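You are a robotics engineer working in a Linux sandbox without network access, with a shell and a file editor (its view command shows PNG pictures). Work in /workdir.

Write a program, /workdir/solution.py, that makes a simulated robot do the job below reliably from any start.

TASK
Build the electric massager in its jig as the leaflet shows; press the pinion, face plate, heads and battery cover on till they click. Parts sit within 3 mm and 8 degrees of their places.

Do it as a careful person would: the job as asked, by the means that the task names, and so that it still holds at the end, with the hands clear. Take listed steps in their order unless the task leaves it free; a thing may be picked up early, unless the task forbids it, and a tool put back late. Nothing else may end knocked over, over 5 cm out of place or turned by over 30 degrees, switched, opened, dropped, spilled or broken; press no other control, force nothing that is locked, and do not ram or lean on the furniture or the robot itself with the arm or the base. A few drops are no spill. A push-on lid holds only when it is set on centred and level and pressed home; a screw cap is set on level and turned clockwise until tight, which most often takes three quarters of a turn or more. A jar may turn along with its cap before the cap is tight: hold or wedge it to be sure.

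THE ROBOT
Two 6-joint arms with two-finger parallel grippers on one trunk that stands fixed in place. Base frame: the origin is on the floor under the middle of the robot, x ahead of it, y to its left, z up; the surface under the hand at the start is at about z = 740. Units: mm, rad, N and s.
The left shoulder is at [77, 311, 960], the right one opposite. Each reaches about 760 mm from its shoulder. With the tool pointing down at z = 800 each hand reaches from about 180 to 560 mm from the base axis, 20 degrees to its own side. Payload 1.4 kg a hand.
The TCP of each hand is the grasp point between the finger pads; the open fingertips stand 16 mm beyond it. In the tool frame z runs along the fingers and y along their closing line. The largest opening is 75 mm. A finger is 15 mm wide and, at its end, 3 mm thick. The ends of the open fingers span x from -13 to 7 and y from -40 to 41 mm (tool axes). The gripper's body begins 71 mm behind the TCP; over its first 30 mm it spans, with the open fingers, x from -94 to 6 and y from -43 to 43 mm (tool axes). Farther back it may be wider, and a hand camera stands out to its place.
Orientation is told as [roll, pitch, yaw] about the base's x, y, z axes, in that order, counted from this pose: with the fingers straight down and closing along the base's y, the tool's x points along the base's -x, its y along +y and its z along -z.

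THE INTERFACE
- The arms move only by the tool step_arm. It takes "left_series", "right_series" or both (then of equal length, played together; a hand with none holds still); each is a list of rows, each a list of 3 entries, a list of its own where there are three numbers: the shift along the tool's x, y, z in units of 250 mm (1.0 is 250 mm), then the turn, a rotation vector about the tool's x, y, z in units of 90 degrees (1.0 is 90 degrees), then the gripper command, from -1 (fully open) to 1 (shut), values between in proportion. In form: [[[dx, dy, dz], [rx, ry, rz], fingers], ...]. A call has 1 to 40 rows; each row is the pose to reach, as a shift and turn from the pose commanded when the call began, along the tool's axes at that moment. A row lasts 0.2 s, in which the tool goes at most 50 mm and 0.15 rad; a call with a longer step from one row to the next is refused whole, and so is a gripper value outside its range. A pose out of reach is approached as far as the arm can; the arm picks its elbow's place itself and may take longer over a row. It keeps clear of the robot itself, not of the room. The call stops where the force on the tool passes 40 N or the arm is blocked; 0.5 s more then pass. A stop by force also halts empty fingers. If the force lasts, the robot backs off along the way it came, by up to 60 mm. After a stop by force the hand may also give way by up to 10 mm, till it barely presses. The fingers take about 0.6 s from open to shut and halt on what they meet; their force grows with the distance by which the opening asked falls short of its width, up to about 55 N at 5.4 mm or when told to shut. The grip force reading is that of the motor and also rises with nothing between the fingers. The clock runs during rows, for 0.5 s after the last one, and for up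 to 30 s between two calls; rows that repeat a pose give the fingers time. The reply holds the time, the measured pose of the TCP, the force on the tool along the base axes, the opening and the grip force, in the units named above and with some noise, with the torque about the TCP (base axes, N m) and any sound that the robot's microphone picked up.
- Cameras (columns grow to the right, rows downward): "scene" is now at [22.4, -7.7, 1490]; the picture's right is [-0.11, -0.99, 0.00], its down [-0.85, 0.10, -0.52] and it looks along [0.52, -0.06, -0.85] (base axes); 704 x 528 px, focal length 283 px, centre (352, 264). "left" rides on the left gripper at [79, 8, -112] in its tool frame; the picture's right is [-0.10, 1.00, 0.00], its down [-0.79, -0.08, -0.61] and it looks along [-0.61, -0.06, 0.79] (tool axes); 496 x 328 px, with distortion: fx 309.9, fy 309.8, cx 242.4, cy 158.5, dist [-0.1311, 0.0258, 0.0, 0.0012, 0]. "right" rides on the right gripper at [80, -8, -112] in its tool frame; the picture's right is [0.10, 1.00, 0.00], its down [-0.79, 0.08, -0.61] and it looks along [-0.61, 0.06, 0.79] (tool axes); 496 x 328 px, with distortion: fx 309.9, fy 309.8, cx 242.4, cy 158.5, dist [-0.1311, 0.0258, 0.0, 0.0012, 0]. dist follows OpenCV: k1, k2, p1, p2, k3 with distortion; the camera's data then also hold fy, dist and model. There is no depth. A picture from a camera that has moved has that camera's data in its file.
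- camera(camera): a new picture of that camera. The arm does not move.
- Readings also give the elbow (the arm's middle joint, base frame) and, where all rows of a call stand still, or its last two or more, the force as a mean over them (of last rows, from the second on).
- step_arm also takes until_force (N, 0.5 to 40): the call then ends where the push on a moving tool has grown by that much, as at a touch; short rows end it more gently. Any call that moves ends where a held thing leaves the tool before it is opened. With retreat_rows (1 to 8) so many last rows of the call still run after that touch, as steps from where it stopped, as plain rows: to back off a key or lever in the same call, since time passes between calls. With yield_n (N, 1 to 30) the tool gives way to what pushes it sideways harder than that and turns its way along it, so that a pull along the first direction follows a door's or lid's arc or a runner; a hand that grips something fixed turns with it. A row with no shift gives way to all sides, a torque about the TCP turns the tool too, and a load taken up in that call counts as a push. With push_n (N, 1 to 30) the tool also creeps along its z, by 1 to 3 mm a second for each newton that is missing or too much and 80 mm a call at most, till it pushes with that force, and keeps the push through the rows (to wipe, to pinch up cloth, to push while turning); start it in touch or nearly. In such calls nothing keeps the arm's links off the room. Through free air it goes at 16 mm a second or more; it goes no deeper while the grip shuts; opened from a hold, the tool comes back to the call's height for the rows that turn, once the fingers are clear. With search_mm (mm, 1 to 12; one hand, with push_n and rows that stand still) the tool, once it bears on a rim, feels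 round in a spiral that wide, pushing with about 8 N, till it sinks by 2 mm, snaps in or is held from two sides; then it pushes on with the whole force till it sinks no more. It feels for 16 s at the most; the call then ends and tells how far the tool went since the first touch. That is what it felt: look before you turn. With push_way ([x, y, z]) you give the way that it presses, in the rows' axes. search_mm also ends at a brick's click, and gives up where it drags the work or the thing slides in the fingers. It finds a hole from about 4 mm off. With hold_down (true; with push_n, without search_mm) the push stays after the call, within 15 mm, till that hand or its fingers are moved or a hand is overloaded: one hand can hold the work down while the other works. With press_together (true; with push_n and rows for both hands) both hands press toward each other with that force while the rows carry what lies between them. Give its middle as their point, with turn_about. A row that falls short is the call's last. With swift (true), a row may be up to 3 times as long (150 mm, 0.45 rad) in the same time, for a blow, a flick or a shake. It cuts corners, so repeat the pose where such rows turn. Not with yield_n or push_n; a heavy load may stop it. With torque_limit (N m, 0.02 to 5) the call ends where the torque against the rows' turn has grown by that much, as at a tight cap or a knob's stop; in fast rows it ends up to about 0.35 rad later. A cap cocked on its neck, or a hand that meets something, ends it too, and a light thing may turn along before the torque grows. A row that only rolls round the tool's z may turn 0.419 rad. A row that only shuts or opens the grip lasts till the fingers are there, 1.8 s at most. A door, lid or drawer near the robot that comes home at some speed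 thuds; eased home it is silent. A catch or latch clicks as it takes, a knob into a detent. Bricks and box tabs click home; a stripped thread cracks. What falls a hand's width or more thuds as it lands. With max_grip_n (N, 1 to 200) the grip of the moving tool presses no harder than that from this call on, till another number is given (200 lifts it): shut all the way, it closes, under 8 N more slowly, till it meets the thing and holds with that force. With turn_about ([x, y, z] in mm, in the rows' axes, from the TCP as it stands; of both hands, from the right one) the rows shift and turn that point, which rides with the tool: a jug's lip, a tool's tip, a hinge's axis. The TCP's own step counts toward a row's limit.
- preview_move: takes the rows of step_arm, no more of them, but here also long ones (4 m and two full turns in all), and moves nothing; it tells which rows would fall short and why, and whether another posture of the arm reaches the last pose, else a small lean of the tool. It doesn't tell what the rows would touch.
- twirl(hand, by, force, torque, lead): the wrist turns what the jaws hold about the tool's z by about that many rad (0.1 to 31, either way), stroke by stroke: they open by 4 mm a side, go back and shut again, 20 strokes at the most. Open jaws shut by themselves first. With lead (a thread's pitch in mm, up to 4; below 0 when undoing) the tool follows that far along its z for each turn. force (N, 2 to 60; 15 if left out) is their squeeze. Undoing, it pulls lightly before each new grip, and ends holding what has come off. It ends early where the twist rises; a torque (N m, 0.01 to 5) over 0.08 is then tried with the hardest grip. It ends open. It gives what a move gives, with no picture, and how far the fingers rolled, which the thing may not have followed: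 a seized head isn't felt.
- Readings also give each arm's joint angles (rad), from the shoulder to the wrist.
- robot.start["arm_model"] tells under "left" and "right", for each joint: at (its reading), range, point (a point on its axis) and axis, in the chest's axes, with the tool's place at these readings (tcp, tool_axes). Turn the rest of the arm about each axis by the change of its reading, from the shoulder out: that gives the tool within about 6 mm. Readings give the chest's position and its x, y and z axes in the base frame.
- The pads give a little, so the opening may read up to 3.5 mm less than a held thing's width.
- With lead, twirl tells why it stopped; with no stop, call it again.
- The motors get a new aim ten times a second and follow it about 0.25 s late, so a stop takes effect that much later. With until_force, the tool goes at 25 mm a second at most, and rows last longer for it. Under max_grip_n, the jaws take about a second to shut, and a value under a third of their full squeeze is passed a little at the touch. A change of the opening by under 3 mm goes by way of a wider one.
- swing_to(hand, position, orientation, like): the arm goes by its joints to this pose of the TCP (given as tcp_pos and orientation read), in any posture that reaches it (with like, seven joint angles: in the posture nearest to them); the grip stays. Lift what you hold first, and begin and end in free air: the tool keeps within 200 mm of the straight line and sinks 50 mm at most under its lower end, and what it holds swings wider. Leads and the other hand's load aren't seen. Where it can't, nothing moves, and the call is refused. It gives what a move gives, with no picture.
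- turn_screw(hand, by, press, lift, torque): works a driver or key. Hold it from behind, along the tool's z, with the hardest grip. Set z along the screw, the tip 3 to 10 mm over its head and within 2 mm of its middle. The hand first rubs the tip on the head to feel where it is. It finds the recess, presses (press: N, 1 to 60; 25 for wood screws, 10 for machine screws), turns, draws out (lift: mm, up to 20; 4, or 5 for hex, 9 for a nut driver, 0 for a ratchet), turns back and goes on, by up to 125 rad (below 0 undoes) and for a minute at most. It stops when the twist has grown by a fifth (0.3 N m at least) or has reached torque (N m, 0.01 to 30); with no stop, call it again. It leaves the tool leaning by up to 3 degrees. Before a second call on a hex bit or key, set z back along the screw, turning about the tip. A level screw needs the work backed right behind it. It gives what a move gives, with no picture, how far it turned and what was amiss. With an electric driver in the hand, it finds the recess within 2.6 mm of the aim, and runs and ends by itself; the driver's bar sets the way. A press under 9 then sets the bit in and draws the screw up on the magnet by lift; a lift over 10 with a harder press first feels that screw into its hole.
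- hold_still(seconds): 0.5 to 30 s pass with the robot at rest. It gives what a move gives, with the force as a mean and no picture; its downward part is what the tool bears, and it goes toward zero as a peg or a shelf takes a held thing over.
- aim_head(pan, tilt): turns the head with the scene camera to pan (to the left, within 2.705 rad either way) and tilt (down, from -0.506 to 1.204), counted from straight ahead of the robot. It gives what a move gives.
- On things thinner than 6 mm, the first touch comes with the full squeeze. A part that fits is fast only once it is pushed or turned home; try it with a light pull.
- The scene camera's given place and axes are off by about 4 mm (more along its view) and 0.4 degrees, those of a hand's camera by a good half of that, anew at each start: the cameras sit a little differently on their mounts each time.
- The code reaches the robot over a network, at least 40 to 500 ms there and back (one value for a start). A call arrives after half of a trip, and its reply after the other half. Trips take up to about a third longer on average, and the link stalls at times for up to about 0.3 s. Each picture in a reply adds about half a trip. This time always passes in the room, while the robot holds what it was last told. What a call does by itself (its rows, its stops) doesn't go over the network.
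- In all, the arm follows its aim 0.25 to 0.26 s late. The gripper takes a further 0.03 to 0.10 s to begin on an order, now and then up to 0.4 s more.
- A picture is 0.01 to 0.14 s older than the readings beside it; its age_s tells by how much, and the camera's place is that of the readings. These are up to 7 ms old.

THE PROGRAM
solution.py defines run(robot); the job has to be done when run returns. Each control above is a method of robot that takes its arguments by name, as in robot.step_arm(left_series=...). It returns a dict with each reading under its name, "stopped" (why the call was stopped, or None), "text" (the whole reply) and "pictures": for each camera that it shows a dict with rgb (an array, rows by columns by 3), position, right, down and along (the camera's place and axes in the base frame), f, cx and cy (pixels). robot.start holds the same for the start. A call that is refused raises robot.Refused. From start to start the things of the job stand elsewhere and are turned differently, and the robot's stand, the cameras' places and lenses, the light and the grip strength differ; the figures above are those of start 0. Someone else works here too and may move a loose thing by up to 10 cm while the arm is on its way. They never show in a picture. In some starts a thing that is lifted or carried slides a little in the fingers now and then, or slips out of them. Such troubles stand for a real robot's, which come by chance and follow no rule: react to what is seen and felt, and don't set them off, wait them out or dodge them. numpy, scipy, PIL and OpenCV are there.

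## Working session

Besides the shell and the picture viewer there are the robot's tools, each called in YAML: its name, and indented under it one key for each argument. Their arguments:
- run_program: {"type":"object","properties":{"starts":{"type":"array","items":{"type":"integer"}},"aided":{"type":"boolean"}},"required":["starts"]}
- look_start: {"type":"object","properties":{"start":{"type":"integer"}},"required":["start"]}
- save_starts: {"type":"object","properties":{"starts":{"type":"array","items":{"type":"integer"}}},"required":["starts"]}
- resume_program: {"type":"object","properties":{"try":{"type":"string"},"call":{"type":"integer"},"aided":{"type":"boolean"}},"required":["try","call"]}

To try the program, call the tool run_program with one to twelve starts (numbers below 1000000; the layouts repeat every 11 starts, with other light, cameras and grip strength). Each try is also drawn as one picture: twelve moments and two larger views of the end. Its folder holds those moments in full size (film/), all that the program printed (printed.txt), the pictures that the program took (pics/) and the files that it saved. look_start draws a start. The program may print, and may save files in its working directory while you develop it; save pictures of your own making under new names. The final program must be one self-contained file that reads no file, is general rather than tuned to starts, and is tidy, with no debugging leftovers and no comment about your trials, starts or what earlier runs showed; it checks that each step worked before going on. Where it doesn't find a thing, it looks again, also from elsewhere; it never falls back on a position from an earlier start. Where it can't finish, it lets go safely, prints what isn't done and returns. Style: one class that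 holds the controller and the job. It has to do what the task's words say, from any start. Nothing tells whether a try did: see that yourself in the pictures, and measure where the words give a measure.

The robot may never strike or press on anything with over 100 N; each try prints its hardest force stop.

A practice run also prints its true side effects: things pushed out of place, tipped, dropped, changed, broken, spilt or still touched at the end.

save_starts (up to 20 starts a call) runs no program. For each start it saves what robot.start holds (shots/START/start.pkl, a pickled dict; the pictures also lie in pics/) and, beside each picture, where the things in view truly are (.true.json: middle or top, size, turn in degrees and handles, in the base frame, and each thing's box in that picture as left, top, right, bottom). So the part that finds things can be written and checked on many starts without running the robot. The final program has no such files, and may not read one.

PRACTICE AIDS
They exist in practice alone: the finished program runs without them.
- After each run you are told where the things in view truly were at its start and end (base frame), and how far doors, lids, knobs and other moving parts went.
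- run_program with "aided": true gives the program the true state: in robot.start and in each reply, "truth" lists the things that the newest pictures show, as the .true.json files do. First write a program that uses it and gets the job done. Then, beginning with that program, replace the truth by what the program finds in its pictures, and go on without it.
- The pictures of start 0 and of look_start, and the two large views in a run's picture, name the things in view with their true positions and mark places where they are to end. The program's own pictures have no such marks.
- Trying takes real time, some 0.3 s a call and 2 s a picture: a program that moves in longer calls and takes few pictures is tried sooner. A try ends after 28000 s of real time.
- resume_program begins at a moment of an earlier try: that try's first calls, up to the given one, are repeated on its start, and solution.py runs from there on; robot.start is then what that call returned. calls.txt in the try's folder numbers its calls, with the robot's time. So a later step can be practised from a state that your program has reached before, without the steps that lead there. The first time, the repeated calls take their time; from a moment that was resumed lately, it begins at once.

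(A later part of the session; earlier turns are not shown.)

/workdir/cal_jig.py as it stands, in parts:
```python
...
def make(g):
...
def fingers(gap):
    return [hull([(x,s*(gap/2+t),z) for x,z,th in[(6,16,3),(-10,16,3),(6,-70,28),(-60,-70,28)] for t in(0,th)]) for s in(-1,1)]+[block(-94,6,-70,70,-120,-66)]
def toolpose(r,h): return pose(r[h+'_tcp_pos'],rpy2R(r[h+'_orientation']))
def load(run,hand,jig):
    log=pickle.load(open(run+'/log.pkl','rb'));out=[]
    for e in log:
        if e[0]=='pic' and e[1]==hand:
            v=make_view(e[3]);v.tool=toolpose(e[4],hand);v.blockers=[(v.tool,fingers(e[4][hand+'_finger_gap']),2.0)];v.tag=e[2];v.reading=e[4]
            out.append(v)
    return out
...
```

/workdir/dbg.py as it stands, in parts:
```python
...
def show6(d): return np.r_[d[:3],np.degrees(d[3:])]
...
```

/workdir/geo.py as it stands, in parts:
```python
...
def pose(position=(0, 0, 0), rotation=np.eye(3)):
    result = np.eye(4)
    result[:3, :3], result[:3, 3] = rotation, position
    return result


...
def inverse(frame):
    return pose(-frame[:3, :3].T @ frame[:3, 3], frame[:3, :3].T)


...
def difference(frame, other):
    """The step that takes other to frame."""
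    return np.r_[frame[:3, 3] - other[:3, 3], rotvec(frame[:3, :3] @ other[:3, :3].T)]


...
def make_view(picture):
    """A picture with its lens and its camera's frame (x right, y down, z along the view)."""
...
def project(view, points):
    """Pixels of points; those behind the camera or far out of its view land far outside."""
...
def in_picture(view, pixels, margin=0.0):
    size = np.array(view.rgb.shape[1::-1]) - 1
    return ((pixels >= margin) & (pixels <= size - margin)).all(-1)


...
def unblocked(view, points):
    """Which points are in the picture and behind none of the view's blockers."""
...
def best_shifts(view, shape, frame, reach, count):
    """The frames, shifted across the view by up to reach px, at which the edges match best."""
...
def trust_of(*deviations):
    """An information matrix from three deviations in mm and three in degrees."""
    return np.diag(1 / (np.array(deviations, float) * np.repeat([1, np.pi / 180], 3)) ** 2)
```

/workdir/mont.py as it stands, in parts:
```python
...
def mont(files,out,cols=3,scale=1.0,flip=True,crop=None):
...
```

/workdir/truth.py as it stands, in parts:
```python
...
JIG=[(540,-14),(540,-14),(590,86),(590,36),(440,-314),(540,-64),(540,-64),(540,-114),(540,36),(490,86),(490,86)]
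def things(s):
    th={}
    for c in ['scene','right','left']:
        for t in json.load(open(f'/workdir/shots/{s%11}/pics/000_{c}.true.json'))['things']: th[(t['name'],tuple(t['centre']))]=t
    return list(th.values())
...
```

```bash
cd /workdir && cat cal_jig.py && cat an1.py && cat truth.py && cat mont.py && cat solution.py
```

```text
from dbg import *
from kin import rpy2R
G=dict(sx=51,sy1=57,sy2=-113.8,sz=10,sr=3.7,p=18.4,pz=63,oz=37.5,orad=12.5,fx=25.1,fy1=-54,fy2=-102.5,fz=43,bx=21.7,by1=-57.9,by2=-77,wy1=-82.2,wy2=-99.5,t1x=31.7,t1y=44.6,t2x=48.6,t2y=23,tz=40.3,tr=5.8,ro=47,ri=44,rz=58,px=60,py1=66,py2=-123,plz=8,br=6,bz=46,hx=27,hy=-104,hz=38,pr=2)
def make(g):
    sp=2.0
    posts=[(s*g['t1x'],g['t1y']) for s in(-1,1)]+[(s*g['t2x'],-g['t2y']) for s in(-1,1)]
    pins=[(a*g['p'],b*g['p']) for a in(-1,1) for b in(-1,1)]
    fixed=np.vstack([ring(g['ro'],g['rz'],tone=1),ring(g['ri'],g['rz'],tone=-1),ring(g['orad'],g['oz'],tone=-1),
        rectangle(-g['fx'],g['fx'],g['fy2'],g['fy1'],g['fz'],2.5,1),rectangle(-g['bx'],g['bx'],g['by2'],g['by1'],g['fz'],1.5,-1),rectangle(-g['bx'],g['bx'],g['wy2'],g['wy1'],g['fz'],1.5,-1),
        rectangle(-g['px'],g['px'],g['py2'],g['py1'],g['plz'],10,1,3)]
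        +[ring(g['sr'],g['sz'],s*g['sx'],y,-1) for s in(-1,1) for y in(g['sy1'],g['sy2'])]
        +[ring(g['br'],g['bz'],x,y,1) for x,y in pins]+[ring(g['tr'],g['tz'],x,y,0) for x,y in posts]+[ring(g['pr'],g['pz'],x,y,0) for x,y in pins])
    def edges(eye): return np.vstack([fixed,flanks(eye,g['ro'],g['rz']-22,g['rz']-2)]+[flanks(eye,g['tr'],14,36,x,y,0,2) for x,y in posts])
    solids=[cylinder(g['ro'],15,g['rz'],bore=g['ri']),cylinder(g['ro'],15,g['oz']),cylinder(40,8,15),block(-g['hx'],g['hx'],g['hy'],-40,22,g['hz']),block(-g['fx'],g['fx'],g['fy2'],g['fy1'],30,g['fz']),block(-40,40,-100,-72,8,22)]+[cylinder(g['tr'],8,g['tz'],x,y) for x,y in posts]+[cylinder(g['br'],30,g['bz'],x,y) for x,y in pins]+[cylinder(g['pr'],30,g['pz'],x,y) for x,y in pins]
    return Record(edges=edges,solids=solids)
def fingers(gap):
    return [hull([(x,s*(gap/2+t),z) for x,z,th in[(6,16,3),(-10,16,3),(6,-70,28),(-60,-70,28)] for t in(0,th)]) for s in(-1,1)]+[block(-94,6,-70,70,-120,-66)]
def toolpose(r,h): return pose(r[h+'_tcp_pos'],rpy2R(r[h+'_orientation']))
def load(run,hand,jig):
    log=pickle.load(open(run+'/log.pkl','rb'));out=[]
    for e in log:
        if e[0]=='pic' and e[1]==hand:
            v=make_view(e[3]);v.tool=toolpose(e[4],hand);v.blockers=[(v.tool,fingers(e[4][hand+'_finger_gap']),2.0)];v.tag=e[2];v.reading=e[4]
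            out.append(v)
    return out
if __name__=='__main__':
    J=pose([440,-285.5,740]);vs=load('runs/004_start4','right',J);sh=make(G);items=[]
    for v in vs:
        # the read tool frame is off by a turn about the TCP
        best=None
        for yaw in(-.1,-.05):
          for tx in(0.02,.06):
            C=nudged(v.tool,np.array([0,0,0,tx,0,yaw]))@inverse(v.tool);f0=inverse(C)@J
            for sc,f in best_shifts(v,sh,f0,25,1):
                r=fit(sh,[v],f,f,trust_of(20,20,20,5,5,5),(4,3,2.5,2,1.5,1,.8))
                if best is None or r.match>best.match: best=r
        items.append([v,best.frame]);print(round(best.match,2),end=' ')
    free=[k for k in G if k not in('ro','plz','hx','hy','hz')]
    bundle(make,G,free,items[:32],6,2.0);bundle(make,G,free,items[:32],6,1.0)
    pickle.dump((G,[f for v,f in items]),open('v/jig.pkl','wb'))
    mont([draw(items[i][0],[(make(G),items[i][1])],size=620) for i in(1,3,7,12,17,22)],'v/m.png',3)
from cal_jig import *
from kin import Arm
from scipy.optimize import least_squares
G,frames=pickle.load(open('v/jig.pkl','rb'))
J=pose([440,-286,739.6]);vs=load('runs/004_start4','right',J)
log=pickle.load(open('runs/004_start4/log.pkl','rb'));arm=Arm(log[0][1]['arm_model']['right'])
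Q=[];T=[];Tr=[]
for i,(v,f) in enumerate(zip(vs,frames)):
    true=J@inverse(f)@v.tool
    q=np.array(v.reading['right_joint angles'])[[0,1,3,4,5,6]]
    q,_=arm.ik(v.tool[:3,3],v.tool[:3,:3],q)
    Q.append(q);T.append(true);Tr.append(v.tool)
    if i%3==0 or i>=32: print(v.tag,q,show6(difference(true,v.tool)))
print(inverse(vs[0].tool)@vs[0].frame)
def model(x,q):
    p,R,Jq,P=arm.fk(q,True)
    reach=[np.cross(p-P[k],[0,0,-1])@Jq[3:,k] for k in (1,2,3)]
    dq=x[:6]/100+np.r_[0,x[6:9]*reach/1e5,0,0]
    F=pose(*arm.fk(q+dq)[:2])
    return pose(x[9:12],turn(x[12:15]/100))@F@pose(x[15:18],turn(x[18:21]/100))
def res(x): return np.concatenate([show6(difference(t,model(x,q)))*[1,1,1,4,4,4] for q,t in zip(Q,T)]+[x*0.02])
s=least_squares(res,np.zeros(21));print(s.x)
r=s.fun[:-21].reshape(-1,6)/[1,1,1,4,4,4];print(r[:32].std(0),r[32:].std(0));print(r[:32:2])
import json,numpy as np
JIG=[(540,-14),(540,-14),(590,86),(590,36),(440,-314),(540,-64),(540,-64),(540,-114),(540,36),(490,86),(490,86)]
def things(s):
    th={}
    for c in ['scene','right','left']:
        for t in json.load(open(f'/workdir/shots/{s%11}/pics/000_{c}.true.json'))['things']: th[(t['name'],tuple(t['centre']))]=t
    return list(th.values())
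def layout(truth):
    keys={tuple(t['centre']) for t in truth}
    return max(range(11),key=lambda s:len(keys&{tuple(t['centre']) for t in things(s)}))
import sys,cv2,numpy as np,os
def mont(files,out,cols=3,scale=1.0,flip=True,crop=None):
    ims=[]
    for f in files:
        im=cv2.imread(f) if isinstance(f,str) else f
        if flip and im.shape[:2]==(328,496): im=im[::-1,::-1]
        if crop: im=im[crop[1]:crop[3],crop[0]:crop[2]]
        im=cv2.resize(im,None,fx=scale,fy=scale,interpolation=cv2.INTER_CUBIC)
        if isinstance(f,str): cv2.putText(im,os.path.basename(f),(3,14),0,0.5,(0,255,255),1)
        ims.append(im)
    h=max(i.shape[0] for i in ims);w=max(i.shape[1] for i in ims)
    rows=(len(ims)+cols-1)//cols
    M=np.zeros((rows*h,cols*w,3),np.uint8)
    for k,i in enumerate(ims): M[k//cols*h:k//cols*h+i.shape[0],k%cols*w:k%cols*w+i.shape[1]]=i
    cv2.imwrite(out,M)
if __name__=='__main__':
    mont(sys.argv[4:],sys.argv[1],int(sys.argv[2]),float(sys.argv[3]))
import sys; sys.path.insert(0,'/workdir')
from dev0 import *
def run(robot):
    c=C(robot)
    def home(h):
        s=1 if h=='left' else -1
        q,ok=c.ik(h,[260,s*450,930],toolR(0,0.15)); c.goq(h,q)
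    home('left');home('right')
    c.pic('scene');truth=c.log[-1][-1]
    find=lambda n:[t['centre'] for t in truth if t['name']==n]
    import truth as T; jig=np.array([*T.JIG[T.layout(truth)],775])+[0,10,10]
    def up(h):
        p,R=c.arm[h].fk(c.qc[h]); 
        for dz in (70,50,30):
            q,ok=c.ik(h,p+[0,0,dz],R)
            if ok: c.goq(h,q); return
    for h in('left','right'):
        k=0
        for lean,dy,dist,roll in [(20,0,300,0),(10,0,330,0),(35,0,330,0),(45,0,300,0),(30,.5,280,0),(20,.8,320,0),(30,0,220,.3),(30,0,220,-.3),(30,-.5,280,0),(20,-.8,320,0),(30,0,200,0),(35,0,400,0),(5,0,400,0)]:
            c.g[h]=[-1,-.5,0,-1,.4,-1,.8][k%7];k+=1
            n=len(c.log)
            c.look(h,jig,dist,lean,dyaw=dy,roll=roll,d=(-.38,0,.925),minz=838)
            if len(c.log)>n: c.log[-1]=c.log[-1][:2]+(('jig',list(jig)),)+c.log[-1][3:]
        c.g[h]=-1
        names={'left':['brass pinion','nylon gear','battery pack','switch module','small motor'],'right':['massage head']}[h]
        up(h)
        for name in names:
            L=find(name)
            if not L: continue
            t=min(L,key=lambda t:np.linalg.norm(np.array(t[:2])-BASE[h]))
            if np.linalg.norm(np.array(t[:2])-jig[:2])<170: continue
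            for lean,dy,dist in[(10,0,170),(22,0,160),(33,0,145)]:
                n=len(c.log)
                c.look(h,t,dist,lean,dyaw=dy,d=(-.33,0,.944),minz=785)
                if len(c.log)>n: c.log[-1]=c.log[-1][:2]+((name,t),)+c.log[-1][3:]
            up(h)
        if h=='right':
            q,ok=c.ik(h,[500,-100,900],toolR(.42,.45));c.goq(h,q)
            for k in range(8): c.goq(h,q,'null')
        home(h)
    c.save()
```

View /workdir/start0/pics/000_scene.png

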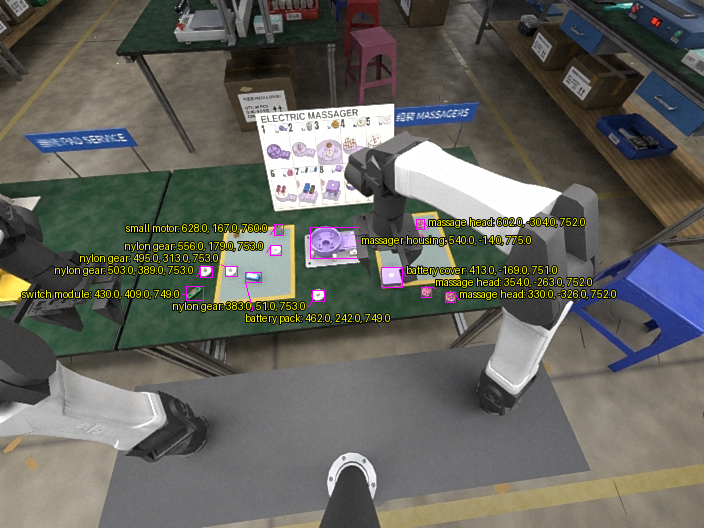

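```bash
cd /workdir && ls runs runs/007_start5 runs/007_start5/pics | head -100; python3 -c "
from truth import *
for s in range(11):
    print(s,JIG[s],' '.join(f\"{t['name'].split()[-1]}({t['centre'][0]:.0f},{t['centre'][1]:.0f})\" for t in things(s)))
print(things(0)[0])
"
```

```text
runs:
002_start1
003_start0
004_start4
005_start0
006_start10
006_start11
006_start3
006_start5
006_start6
006_start8
007_start10
007_start11
007_start5
007_start6
007_start8

runs/007_start5:
calls.txt
film
film.png
log.pkl
pics
printed.txt
solution.py

runs/007_start5/pics:
000_left.json
000_left.png
000_right.json
000_right.png
000_scene.json
000_scene.png
003_scene.json
003_scene.png
005_left.json
005_left.png
008_left.json
008_left.png
010_left.json
010_left.png
012_left.json
012_left.png
015_left.json
015_left.png
017_left.json
017_left.png
019_left.json
019_left.png
022_left.json
022_left.png
024_left.json
024_left.png
028_left.json
028_left.png
030_left.json
030_left.png
034_left.json
034_left.png
036_left.json
036_left.png
038_left.json
038_left.png
042_left.json
042_left.png
044_left.json
044_left.png
046_left.json
046_left.png
050_left.json
050_left.png
052_left.json
052_left.png
054_left.json
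054_left.png
058_left.json
058_left.png
060_left.json
060_left.png
062_left.json
062_left.png
067_right.json
067_right.png
070_right.json
070_right.png
072_right.json
072_right.png
074_right.json
074_right.png
076_right.json
076_right.png
079_right.json
079_right.png
081_right.json
081_right.png
083_right.json
083_right.png
086_right.json
086_right.png
088_right.json
0 (540, -14) motor(628,167) gear(495,313) gear(556,179) gear(383,51) gear(503,389) pack(462,242) module(430,409) pinion(632,309) plate(581,-172) head(330,-326) head(354,-263) head(602,-304) cover(413,-169) housing(540,-14)
1 (540, -14) motor(406,-184) gear(456,-37) gear(701,357) gear(560,-174) gear(554,330) pack(619,259) module(455,57) pinion(648,-20) plate(687,-244) head(435,-111) head(398,38) head(499,-127) head(469,-239) cover(503,-360) housing(540,-14)
2 (590, 86) motor(524,222) gear(736,376) gear(587,309) gear(385,62) gear(441,270) pack(509,-53) pinion(699,185) plate(650,-95) head(382,-15) head(546,-152) head(479,-120) head(464,4) cover(496,-286) housing(590,86)
3 (590, 36) motor(393,194) gear(637,159) gear(626,246) gear(476,73) gear(469,14) pack(449,195) module(703,248) pinion(654,412) plate(770,-198) head(475,-51) head(395,-31) head(553,-319) head(499,-107) cover(473,-313)
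4 (440, -314) motor(661,34) gear(526,-151) gear(539,29) gear(301,-253) gear(451,124) pack(353,-26) module(678,-50) pinion(354,-242) plate(520,-546) head(440,-162) head(383,-194) head(584,-346) head(360,-631) cover(546,-659) housing(440,-314)
5 (540, -64) motor(339,237) gear(582,188) gear(403,51) gear(562,114) gear(635,249) pack(410,196) module(563,391) pinion(529,293) plate(381,-118) head(428,-398) head(580,-362) head(463,-295) head(462,60) cover(394,-273) housing(540,-64)
6 (540, -64) motor(570,105) gear(673,39) gear(593,249) gear(505,370) gear(431,111) pack(635,-26) module(460,180) pinion(672,178) plate(362,-289) head(461,13) head(442,-87) head(647,-110) head(549,-227) cover(380,-398) housing(540,-64)
7 (540, -114) motor(381,58) gear(598,112) gear(474,88) gear(476,305) gear(410,116) pack(406,-38) module(503,1) pinion(595,-2) plate(422,-191) head(563,-239) head(527,-532) head(589,-339) head(523,-375) cover(371,-494) housing(540,-114)
8 (540, 36) motor(339,141) gear(367,283) gear(459,206) gear(454,116) gear(652,97) pack(621,326) module(540,232) pinion(453,-60) plate(601,-199) head(672,-72) head(408,-307) head(632,-3) head(393,136) cover(384,-140) housing(540,36)
9 (490, 86) motor(483,294) gear(557,368) gear(295,186) gear(434,351) gear(352,270) pack(287,116) module(302,428) pinion(408,198) plate(551,-83) head(360,124) head(324,42) head(572,148) head(562,-183) cover(569,-296) housing(490,86)
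10 (490, 86) motor(303,247) gear(584,251) gear(675,473) gear(334,313) gear(523,301) pack(583,141) module(404,394) pinion(579,350) plate(497,-78) head(375,188) head(396,-48) head(428,205) head(404,-241) cover(474,-220) housing(490,86)
{'name': 'small motor', 'centre': [628.0, 167.0, 760.0], 'size': [24.0, 24.0, 40.0], 'yaw': -177.0, 'tilt': 0, 'foot_top_z': [740.0, 780.0]}
```

```bash
cd /workdir && python3 - <<'E'
import pickle,numpy as np,cv2
from mont import mont
ims=[]
for run in ['007_start5']:
    log=pickle.load(open(f'runs/{run}/log.pkl','rb'))
    for e in log:
        if e[0]=='pic' and e[1]!='scene':
            print(e[1],e[2],e[4][e[1]+'_finger_gap'])
            ims.append(np.asarray(e[3]['rgb'])[...,::-1].copy())
mont(ims[:4]+ims[9:23:2]+ims[-5:],'v/m.png',4,0.85)
E
```

```text
left ('jig', [np.int64(540), np.int64(-54), np.int64(785)]) 75.1
left ('jig', [np.int64(540), np.int64(-54), np.int64(785)]) 38.0
left ('jig', [np.int64(540), np.int64(-54), np.int64(785)]) 75.1
left ('jig', [np.int64(540), np.int64(-54), np.int64(785)]) 22.7
left ('jig', [np.int64(540), np.int64(-54), np.int64(785)]) 7.6
left ('jig', [np.int64(540), np.int64(-54), np.int64(785)]) 75.1
left ('jig', [np.int64(540), np.int64(-54), np.int64(785)]) 56.0
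left ('jig', [np.int64(540), np.int64(-54), np.int64(785)]) 75.1
left ('jig', [np.int64(540), np.int64(-54), np.int64(785)]) 22.3
left ('brass pinion', [529.0, 293.0, 746.0]) 75.1
left ('brass pinion', [529.0, 293.0, 746.0]) 75.1
left ('nylon gear', [403.0, 51.0, 753.0]) 75.1
left ('nylon gear', [403.0, 51.0, 753.0]) 75.1
left ('nylon gear', [403.0, 51.0, 753.0]) 75.1
left ('battery pack', [410.0, 196.0, 749.0]) 75.1
left ('battery pack', [410.0, 196.0, 749.0]) 75.1
left ('battery pack', [410.0, 196.0, 749.0]) 75.1
left ('switch module', [563.0, 391.0, 749.0]) 75.1
left ('switch module', [563.0, 391.0, 749.0]) 75.1
left ('switch module', [563.0, 391.0, 749.0]) 75.1
left ('small motor', [339.0, 237.0, 760.0]) 75.1
left ('small motor', [339.0, 237.0, 760.0]) 75.1
left ('small motor', [339.0, 237.0, 760.0]) 75.1
right ('jig', [np.int64(540), np.int64(-54), np.int64(785)]) 75.1
right ('jig', [np.int64(540), np.int64(-54), np.int64(785)]) 38.0
right ('jig', [np.int64(540), np.int64(-54), np.int64(785)]) 75.1
right ('jig', [np.int64(540), np.int64(-54), np.int64(785)]) 22.0
right ('jig', [np.int64(540), np.int64(-54), np.int64(785)]) 75.1
right ('jig', [np.int64(540), np.int64(-54), np.int64(785)]) 7.6
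right ('jig', [np.int64(540), np.int64(-54), np.int64(785)]) 74.7
right ('jig', [np.int64(540), np.int64(-54), np.int64(785)]) 56.7
right ('jig', [np.int64(540), np.int64(-54), np.int64(785)]) 37.6
right ('jig', [np.int64(540), np.int64(-54), np.int64(785)]) 74.7
right ('jig', [np.int64(540), np.int64(-54), np.int64(785)]) 22.1
right ('massage head', [428.0, -398.0, 752.0]) 74.9
right ('massage head', [428.0, -398.0, 752.0]) 74.9
right ('massage head', [428.0, -398.0, 752.0]) 74.9
```

View /workdir/v/m.png

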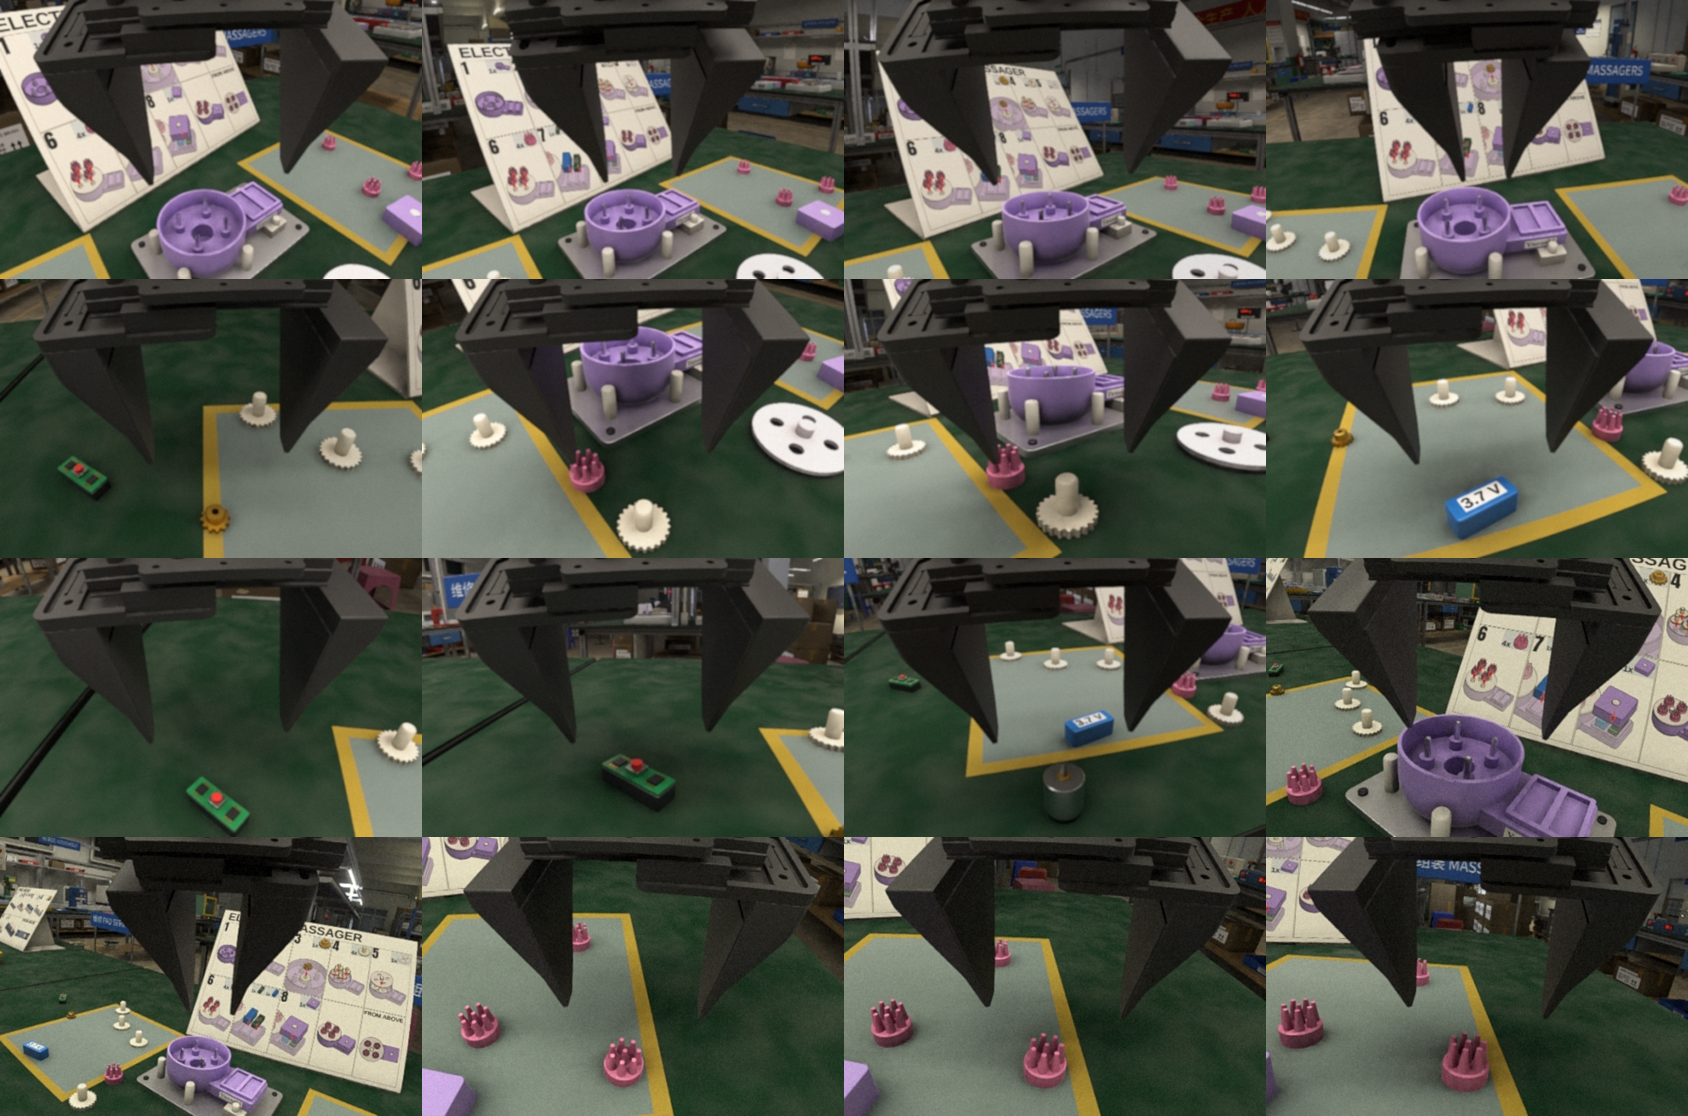

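```bash
cd /workdir && cat > data.py <<'E'
from cal_jig import *
import glob
def allviews():
    out=[]
    for run in ['runs/005_start0']+sorted(glob.glob('runs/007_*')):
        log=pickle.load(open(run+'/log.pkl','rb'))
        for e in log:
            if e[0]=='pic' and e[1]!='scene':
                h=e[1];v=make_view(e[3]);v.tool=toolpose(e[4],h);v.gap=e[4][h+'_finger_gap'];v.blockers=[(v.tool,fingers(v.gap),2.0)];v.tag=e[2];v.reading=e[4];v.hand=h;v.run=run;v.start=log[0][1];v.truth=e[5]
                v.rgb=v.rgb.astype(np.uint8)
                out.append(v)
    return out
E
python3 - <<'E'
from data import *
import truth as T
vs=allviews();print(len(vs))
best={}
for i,v in enumerate(vs):
    s=int(v.run.split('start')[1])
    for t in T.things(s):
        p=np.array(t['centre']);px=project(v,p);d=np.linalg.norm(p-v.frame[:3,3])
        if in_picture(v,px,35) and unblocked(v,p[None])[0]: best.setdefault(t['name'],[]).append((d,i,px))
ims=[]
for n,L in best.items():
    if 'housing' in n: continue
    L.sort(key=lambda a:a[0]);print(n,[(int(d),i) for d,i,px in L[:12]])
    for d,i,px in L[:6]:
        r=(100 if 'plate' in n else 60 if 'cover' in n else 45)*150/d
        M=np.array([[-r/140,0,px[0]+r],[0,-r/140,px[1]+r]])
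        ims.append(cv2.warpAffine(vs[i].rgb[...,::-1].copy(),M,(280,280),flags=cv2.INTER_CUBIC|cv2.WARP_INVERSE_MAP))
mont(ims[:24],'v/m.png',6);mont(ims[24:],'v/m2.png',6)
E
```

```text
203
nylon gear [(144, 119), (144, 55), (144, 182), (144, 154), (157, 157), (157, 118), (158, 153), (159, 181), (159, 54), (163, 3), (167, 53), (169, 156)]
switch module [(142, 187), (143, 125), (143, 157), (144, 58), (145, 90), (157, 156), (157, 186), (158, 124), (158, 154), (158, 57), (159, 89), (169, 2)]
battery pack [(144, 87), (144, 122), (147, 184), (157, 183), (159, 121), (159, 86), (169, 4), (171, 120), (174, 85), (178, 5), (220, 128), (221, 187)]
small motor [(135, 55), (144, 190), (145, 61), (145, 128), (148, 91), (157, 7), (159, 189), (160, 127), (160, 60), (165, 188), (168, 6), (169, 126)]
brass pinion [(157, 116), (165, 52), (174, 115), (238, 8), (242, 174), (251, 122), (257, 121), (258, 120), (325, 171), (329, 155), (334, 156), (334, 157)]
massage head [(143, 142), (143, 105), (145, 73), (145, 202), (158, 72), (158, 104), (159, 141), (160, 201), (171, 71), (171, 103), (174, 105), (174, 10)]
battery cover [(145, 15), (150, 16), (165, 20), (166, 14), (171, 17), (195, 13), (197, 19), (197, 18), (208, 73), (214, 72), (216, 71), (226, 11)]
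face plate [(142, 22), (156, 24), (157, 23), (179, 21), (266, 18), (267, 119), (268, 17), (272, 118), (275, 117), (290, 14), (292, 13), (294, 73)]
```

View /workdir/v/m.png

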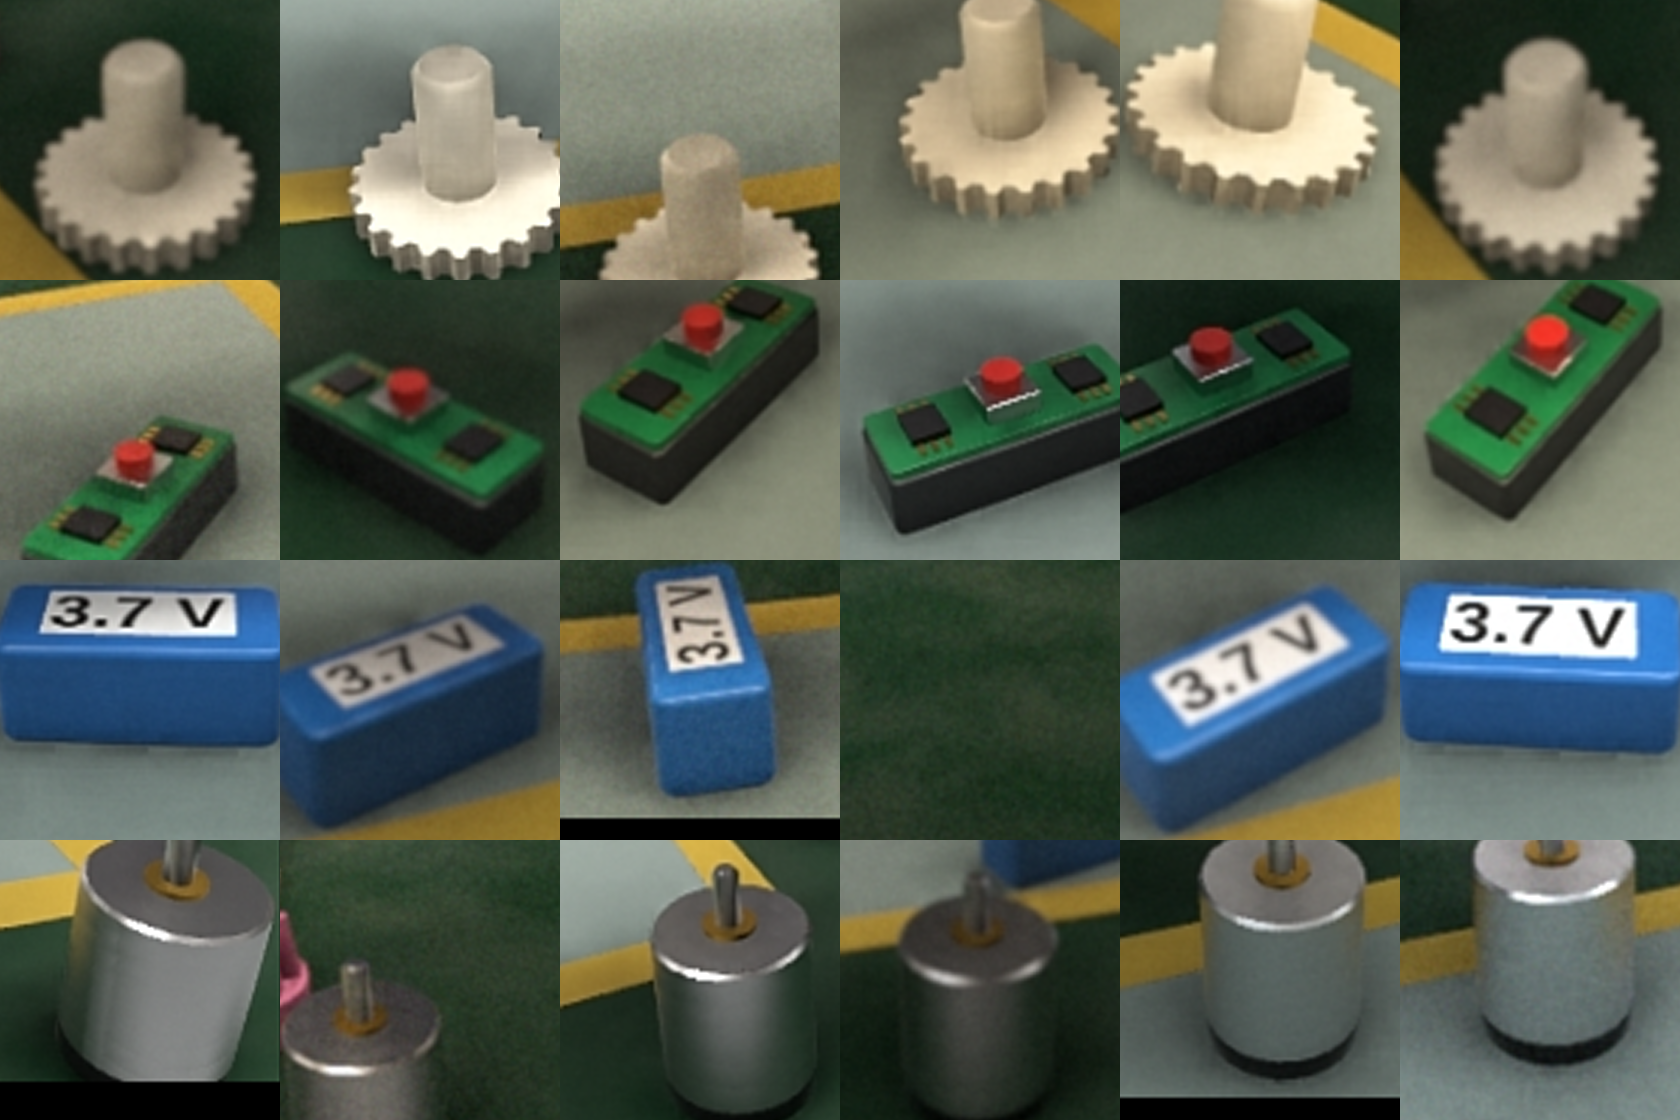

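View /workdir/v/m2.png

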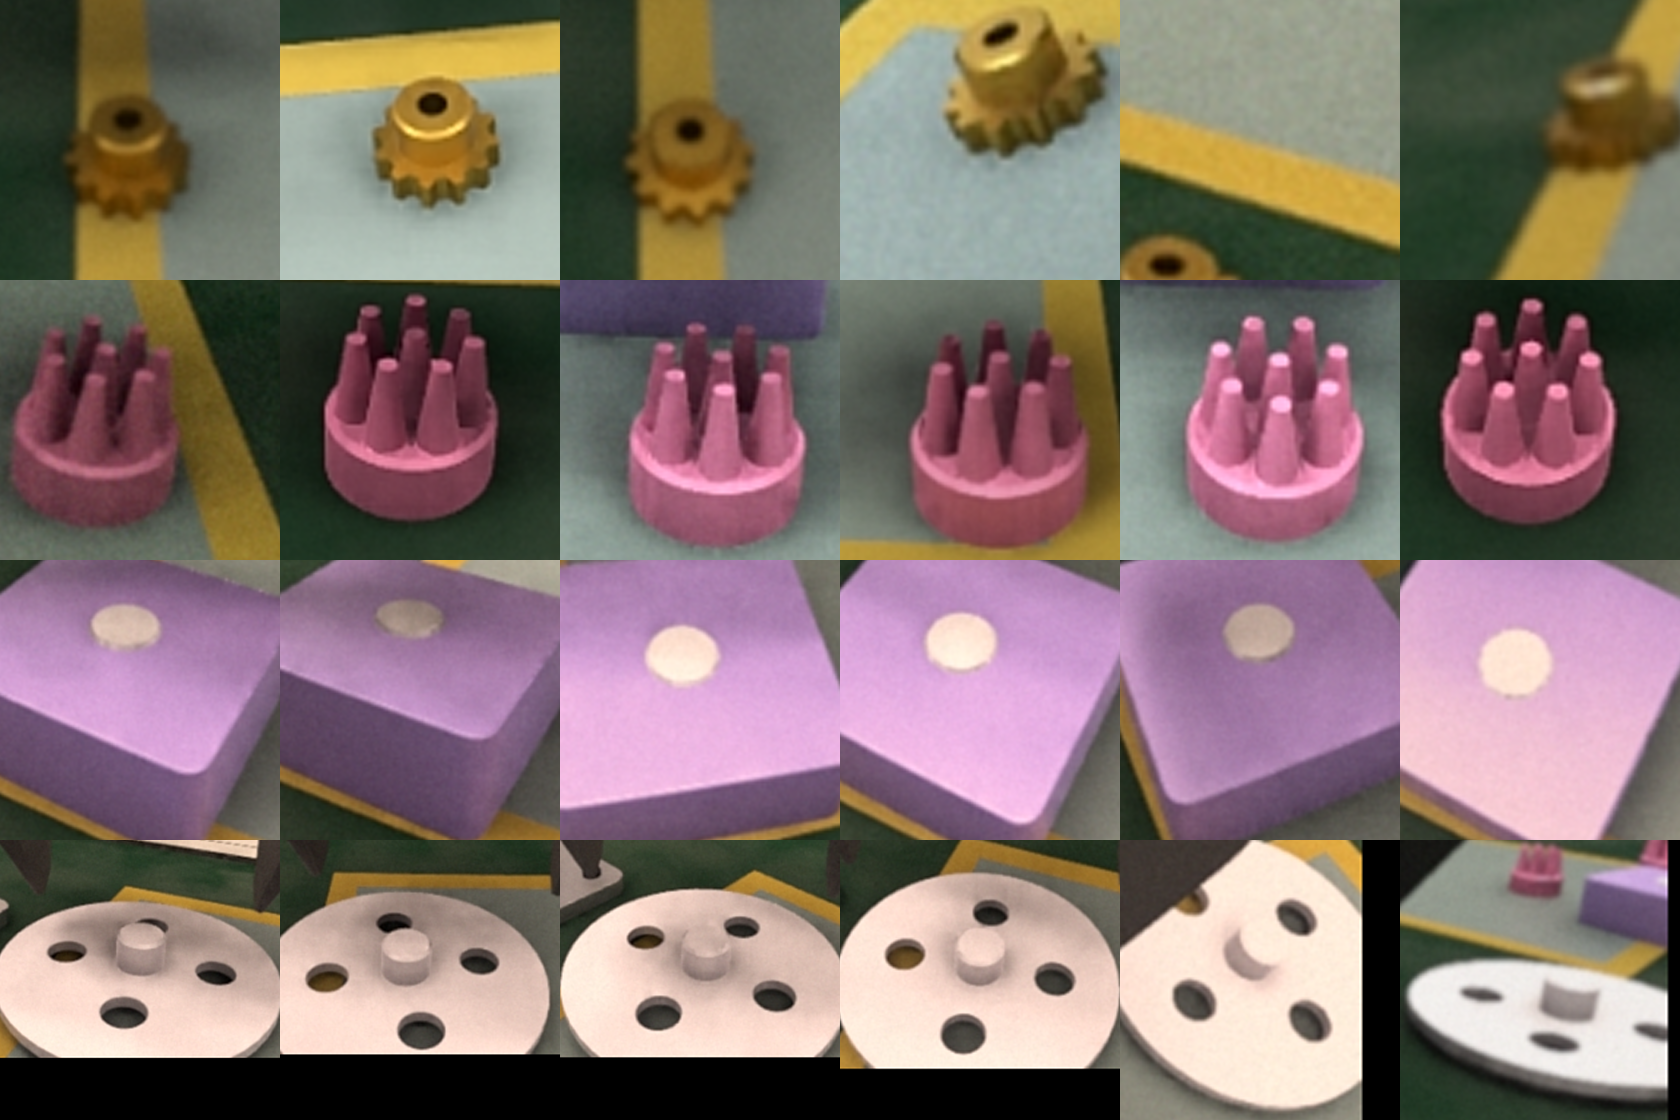

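```bash
cd /workdir && sed -i 's/(590,36)/(590,-14)/' truth.py && cat > an4.py <<'E'
from data import *
import truth as T, time
G,_=pickle.load(open('v/jig.pkl','rb'));sh=make(G);print({k:round(v,2) for k,v in G.items()})
vs=allviews();out={}
for i,v in enumerate(vs):
    s=int(v.run.split('start')[1]);J=pose([T.JIG[s%11][0],T.JIG[s%11][1]+28,739.6])
    if not in_picture(v,project(v,J[:3,3]+[0,-10,45]),20) or np.linalg.norm(J[:3,3]-v.frame[:3,3])>480: continue
    t0=time.time();best=None
    for sc,f in best_shifts(v,sh,J,45,4):
        r=fit(sh,[v],f,f,trust_of(20,20,20,6,6,6),(5,4,3,3,2.5,2,1.5,1,.8))
        r=fit(sh,[v],r.frame,r.frame,trust_of(20,20,20,6,6,6),(2,1.5,1,.8,.7))
        if best is None or r.match>best.match: best=r
    if best is None: continue
    true=J@inverse(best.frame)@v.tool
    print(i,v.run[5:],v.hand,round(best.match,2),best.count,show6(difference(true,v.tool)),round(time.time()-t0,1))
    out[i]=best
pickle.dump(out,open('v/jigfits.pkl','wb'))
E
python3 an4.py | awk 'NR==1||NR%2==0'
```

```text
{'sx': 50.13, 'sy1': 56.16, 'sy2': -112.21, 'sz': 9.76, 'sr': 4.29, 'p': 18.04, 'pz': 63.61, 'oz': 37.44, 'orad': 12.46, 'fx': 25.02, 'fy1': -53.13, 'fy2': -101.21, 'fz': 43.25, 'bx': 21.65, 'by1': -56.45, 'by2': -75.75, 'wy1': -80.52, 'wy2': -97.78, 't1x': 30.67, 't1y': 43.94, 't2x': 48.56, 't2y': 22.63, 'tz': 39.31, 'tr': 5.99, 'ro': 47, 'ri': 44.44, 'rz': 60.4, 'px': 61.94, 'py1': 67.97, 'py2': -124.06, 'plz': 8, 'br': 5.98, 'bz': 47.61, 'hx': 27, 'hy': -104, 'hz': 38, 'pr': 1.39}
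13 005_start0 right 0.84 161 [ 1.74 -5.26 -1.16 -1.33  1.65 -0.5 ] 0.4
15 005_start0 right 0.67 276 [ 0.64 -5.72 -3.95 -1.22  2.03 -0.39] 0.5
17 005_start0 right 0.73 280 [ 0.   -5.92 -2.3  -1.43  1.76 -0.58] 0.5
25 005_start0 right 0.73 681 [-0.12 -6.19 -3.97 -1.63  2.07 -0.62] 0.5
27 005_start0 right 0.69 715 [-1.79 -3.65 -3.92 -1.58  2.22 -0.26] 0.6
29 005_start0 right 0.7 716 [ 0.13 -5.51 -4.42 -1.62  2.35 -0.67] 0.5
31 005_start0 right 0.72 587 [-0.71 -6.2  -4.7  -1.79  1.91 -0.66] 0.5
33 005_start0 right 0.67 716 [-0.98 -2.57 -2.83 -1.38  2.62 -0.38] 0.6
40 007_start10 left 0.79 828 [-1.53  1.38  1.41  1.59 -1.66 -2.57] 0.6
42 007_start10 left 0.74 810 [-0.49  2.07  2.27  2.   -1.6  -2.1 ] 0.5
44 007_start10 left 0.78 788 [-3.43  0.54  1.91  2.01 -0.75 -2.27] 0.6
46 007_start10 left 0.79 710 [-3.11 -1.56  2.48  2.19 -0.97 -2.35] 0.6
48 007_start10 left 0.77 742 [ 0.23 -0.22  1.54  1.77 -2.28 -2.34] 0.6
50 007_start10 left 0.77 691 [-1.14  1.89  1.7   2.04 -1.65 -2.2 ] 0.6
54 007_start10 left 0.69 145 [-5.34  2.42  5.31  2.56 -0.59 -1.86] 0.3
59 007_start10 left 0.77 163 [ 2.26  0.97  0.61  1.73 -1.24 -2.75] 0.3
61 007_start10 left 0.64 377 [-2.55  3.86  4.25  2.24 -1.07 -2.24] 0.6
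63 007_start10 right 0.77 798 [-1.62  3.23 -1.09  1.17 -0.72 -2.79] 0.6
65 007_start10 right 0.8 699 [-3.82  3.13 -2.42  0.07 -0.86 -2.73] 0.7
67 007_start10 right 0.78 652 [-2.19  3.34 -2.45  1.63 -1.49 -2.76] 0.5
69 007_start10 right 0.78 705 [-3.81  4.6  -2.39  0.88 -1.04 -2.79] 0.6
74 007_start11 left 0.77 844 [ 0.92  7.28 -4.72  1.45  2.67  1.09] 0.5
76 007_start11 left 0.68 794 [ 0.19  5.86 -9.24  1.33  3.03  0.53] 0.6
78 007_start11 left 0.77 860 [  0.11  11.04 -10.93   2.77   3.02   1.25] 0.6
80 007_start11 left 0.74 750 [-0.68  4.88 -6.24  1.31  3.3   0.78] 0.6
82 007_start11 left 0.75 793 [-13.08   8.32 -22.33   2.79   6.81   0.95] 0.7
84 007_start11 left 0.7 789 [ 1.78  5.86 -6.85  1.33  3.1   0.79] 0.5
93 007_start11 right 0.8 780 [ 1.64 -7.48 -5.36 -1.69  1.96 -0.69] 0.5
95 007_start11 right 0.82 724 [ 0.56 -4.8  -3.96 -1.62  1.96 -0.82] 0.6
97 007_start11 right 0.81 649 [ 2.2  -9.43 -6.41 -1.79  2.23 -1.02] 0.6
99 007_start11 right 0.78 791 [  2.15 -11.12  -5.47  -2.07   1.42  -0.82] 0.6
101 007_start11 right 0.78 715 [ 0.9  -7.82 -6.34 -1.94  1.84 -0.71] 0.6
106 007_start5 left 0.6 798 [-2.23  0.26 -0.36 -1.22 -0.4   4.61] 0.5
108 007_start5 left 0.5 759 [-4.29  2.79  3.01 -2.38  0.89  3.31] 0.5
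110 007_start5 left 0.61 715 [-4.11  1.27  0.1  -2.43 -0.94  4.02] 0.6
112 007_start5 left 0.6 781 [-3.07  1.33  0.66 -0.57  1.    4.02] 0.5
114 007_start5 left 0.58 838 [ 0.63  0.57  3.02 -1.82  1.04  3.83] 0.5
118 007_start5 left 0.49 661 [-1.89  4.2   2.38 -1.27 -0.23  4.23] 0.5
120 007_start5 left 0.59 155 [ 5.78 -3.05 -2.65 -1.49 -1.23  3.31] 0.2
122 007_start5 left 0.5 322 [ 5.44 -2.83  2.58 -2.32 -0.39  2.65] 0.5
127 007_start5 left 0.51 287 [-15.6   -3.98  12.24   0.02  -1.54   6.76] 0.3
129 007_start5 right 0.74 828 [-1.54 -1.44  3.74 -3.07 -3.41  1.67] 0.5
131 007_start5 right 0.63 756 [-2.77 -3.96  6.44 -2.79 -3.13 -0.08] 0.6
133 007_start5 right 0.75 765 [ 1.7  -0.11  2.23 -3.36 -3.67  2.1 ] 0.7
135 007_start5 right 0.69 665 [-4.34  0.15  7.59 -3.08 -3.31  0.73] 0.7
137 007_start5 right 0.7 825 [-4.53  2.47  3.21 -2.76 -3.31  1.93] 0.6
139 007_start5 right 0.67 798 [-0.69 -5.39  5.98 -2.72 -3.35  0.47] 0.5
144 007_start6 left 0.71 742 [ 0.72  7.13 -8.37  4.01  2.13 -0.58] 0.5
146 007_start6 left 0.76 801 [ 1.47  7.61 -6.15  4.07  1.84 -0.7 ] 0.5
148 007_start6 left 0.74 757 [-2.02  5.04 -7.98  3.68  1.99 -0.8 ] 0.6
150 007_start6 left 0.74 685 [-0.89  8.15 -7.33  3.93  1.97 -0.63] 0.6
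152 007_start6 left 0.76 188 [-0.7   2.51 -1.7   3.52  2.37 -1.3 ] 0.4
154 007_start6 left 0.63 335 [-1.53  5.76 -6.24  3.36  2.84 -1.33] 0.5
156 007_start6 left 0.66 86 [-3.54  3.07  1.55  3.98  4.28 -1.28] 0.3
158 007_start6 right 0.82 846 [-0.88 -9.9  -1.35 -1.52  1.57  3.44] 0.6
160 007_start6 right 0.71 787 [-1.56 -8.43 -5.51 -3.05  1.14  3.02] 0.5
162 007_start6 right 0.78 759 [ 1.16 -5.72  0.25 -0.52  0.77  3.36] 0.6
164 007_start6 right 0.76 702 [  0.12 -11.78  -3.98  -2.93   2.23   3.07] 0.6
166 007_start6 right 0.78 870 [-1.82 -9.07 -2.02 -2.03  2.41  3.3 ] 0.6
168 007_start6 right 0.77 822 [-0.47 -8.58 -4.07 -2.38  1.45  3.55] 0.6
170 007_start8 left 0.67 702 [-5.44 -9.38 17.9  -2.28 -5.43 -1.05] 0.6
172 007_start8 left 0.74 754 [ -9.26 -13.17  12.13  -2.99  -4.67  -1.04] 0.6
174 007_start8 left 0.72 642 [-10.61 -15.24  12.39  -2.88  -4.61  -1.25] 0.7
176 007_start8 left 0.74 677 [-4.05 -8.53 12.66 -1.41 -6.34 -1.1 ] 0.5
178 007_start8 left 0.72 660 [-7.08 -8.9  13.26 -2.19 -5.75 -1.01] 0.6
180 007_start8 left 0.63 242 [ 7.8  -2.42  2.98 -0.79 -6.12 -2.57] 0.3
182 007_start8 left 0.6 423 [-13.3   -1.94  22.73   1.56  -6.48   0.07] 0.5
189 007_start8 left 0.61 547 [ -6.74 -12.43  13.74  -1.97  -5.7   -0.25] 0.6
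191 007_start8 right 0.76 835 [ 0.75 -3.02 -4.21  1.01  2.32 -2.53] 0.6
193 007_start8 right 0.65 779 [-0.02 -1.57 -2.76  1.24  3.08 -1.38] 0.6
195 007_start8 right 0.79 724 [ 0.22 -2.86 -2.22  0.74  3.18 -1.89] 0.6
197 007_start8 right 0.75 800 [ 3.33 -5.77 -6.23  1.28  2.1  -2.31] 0.6
199 007_start8 right 0.72 818 [ 1.13 -1.16 -2.5   1.27  2.93 -1.65] 0.6
```

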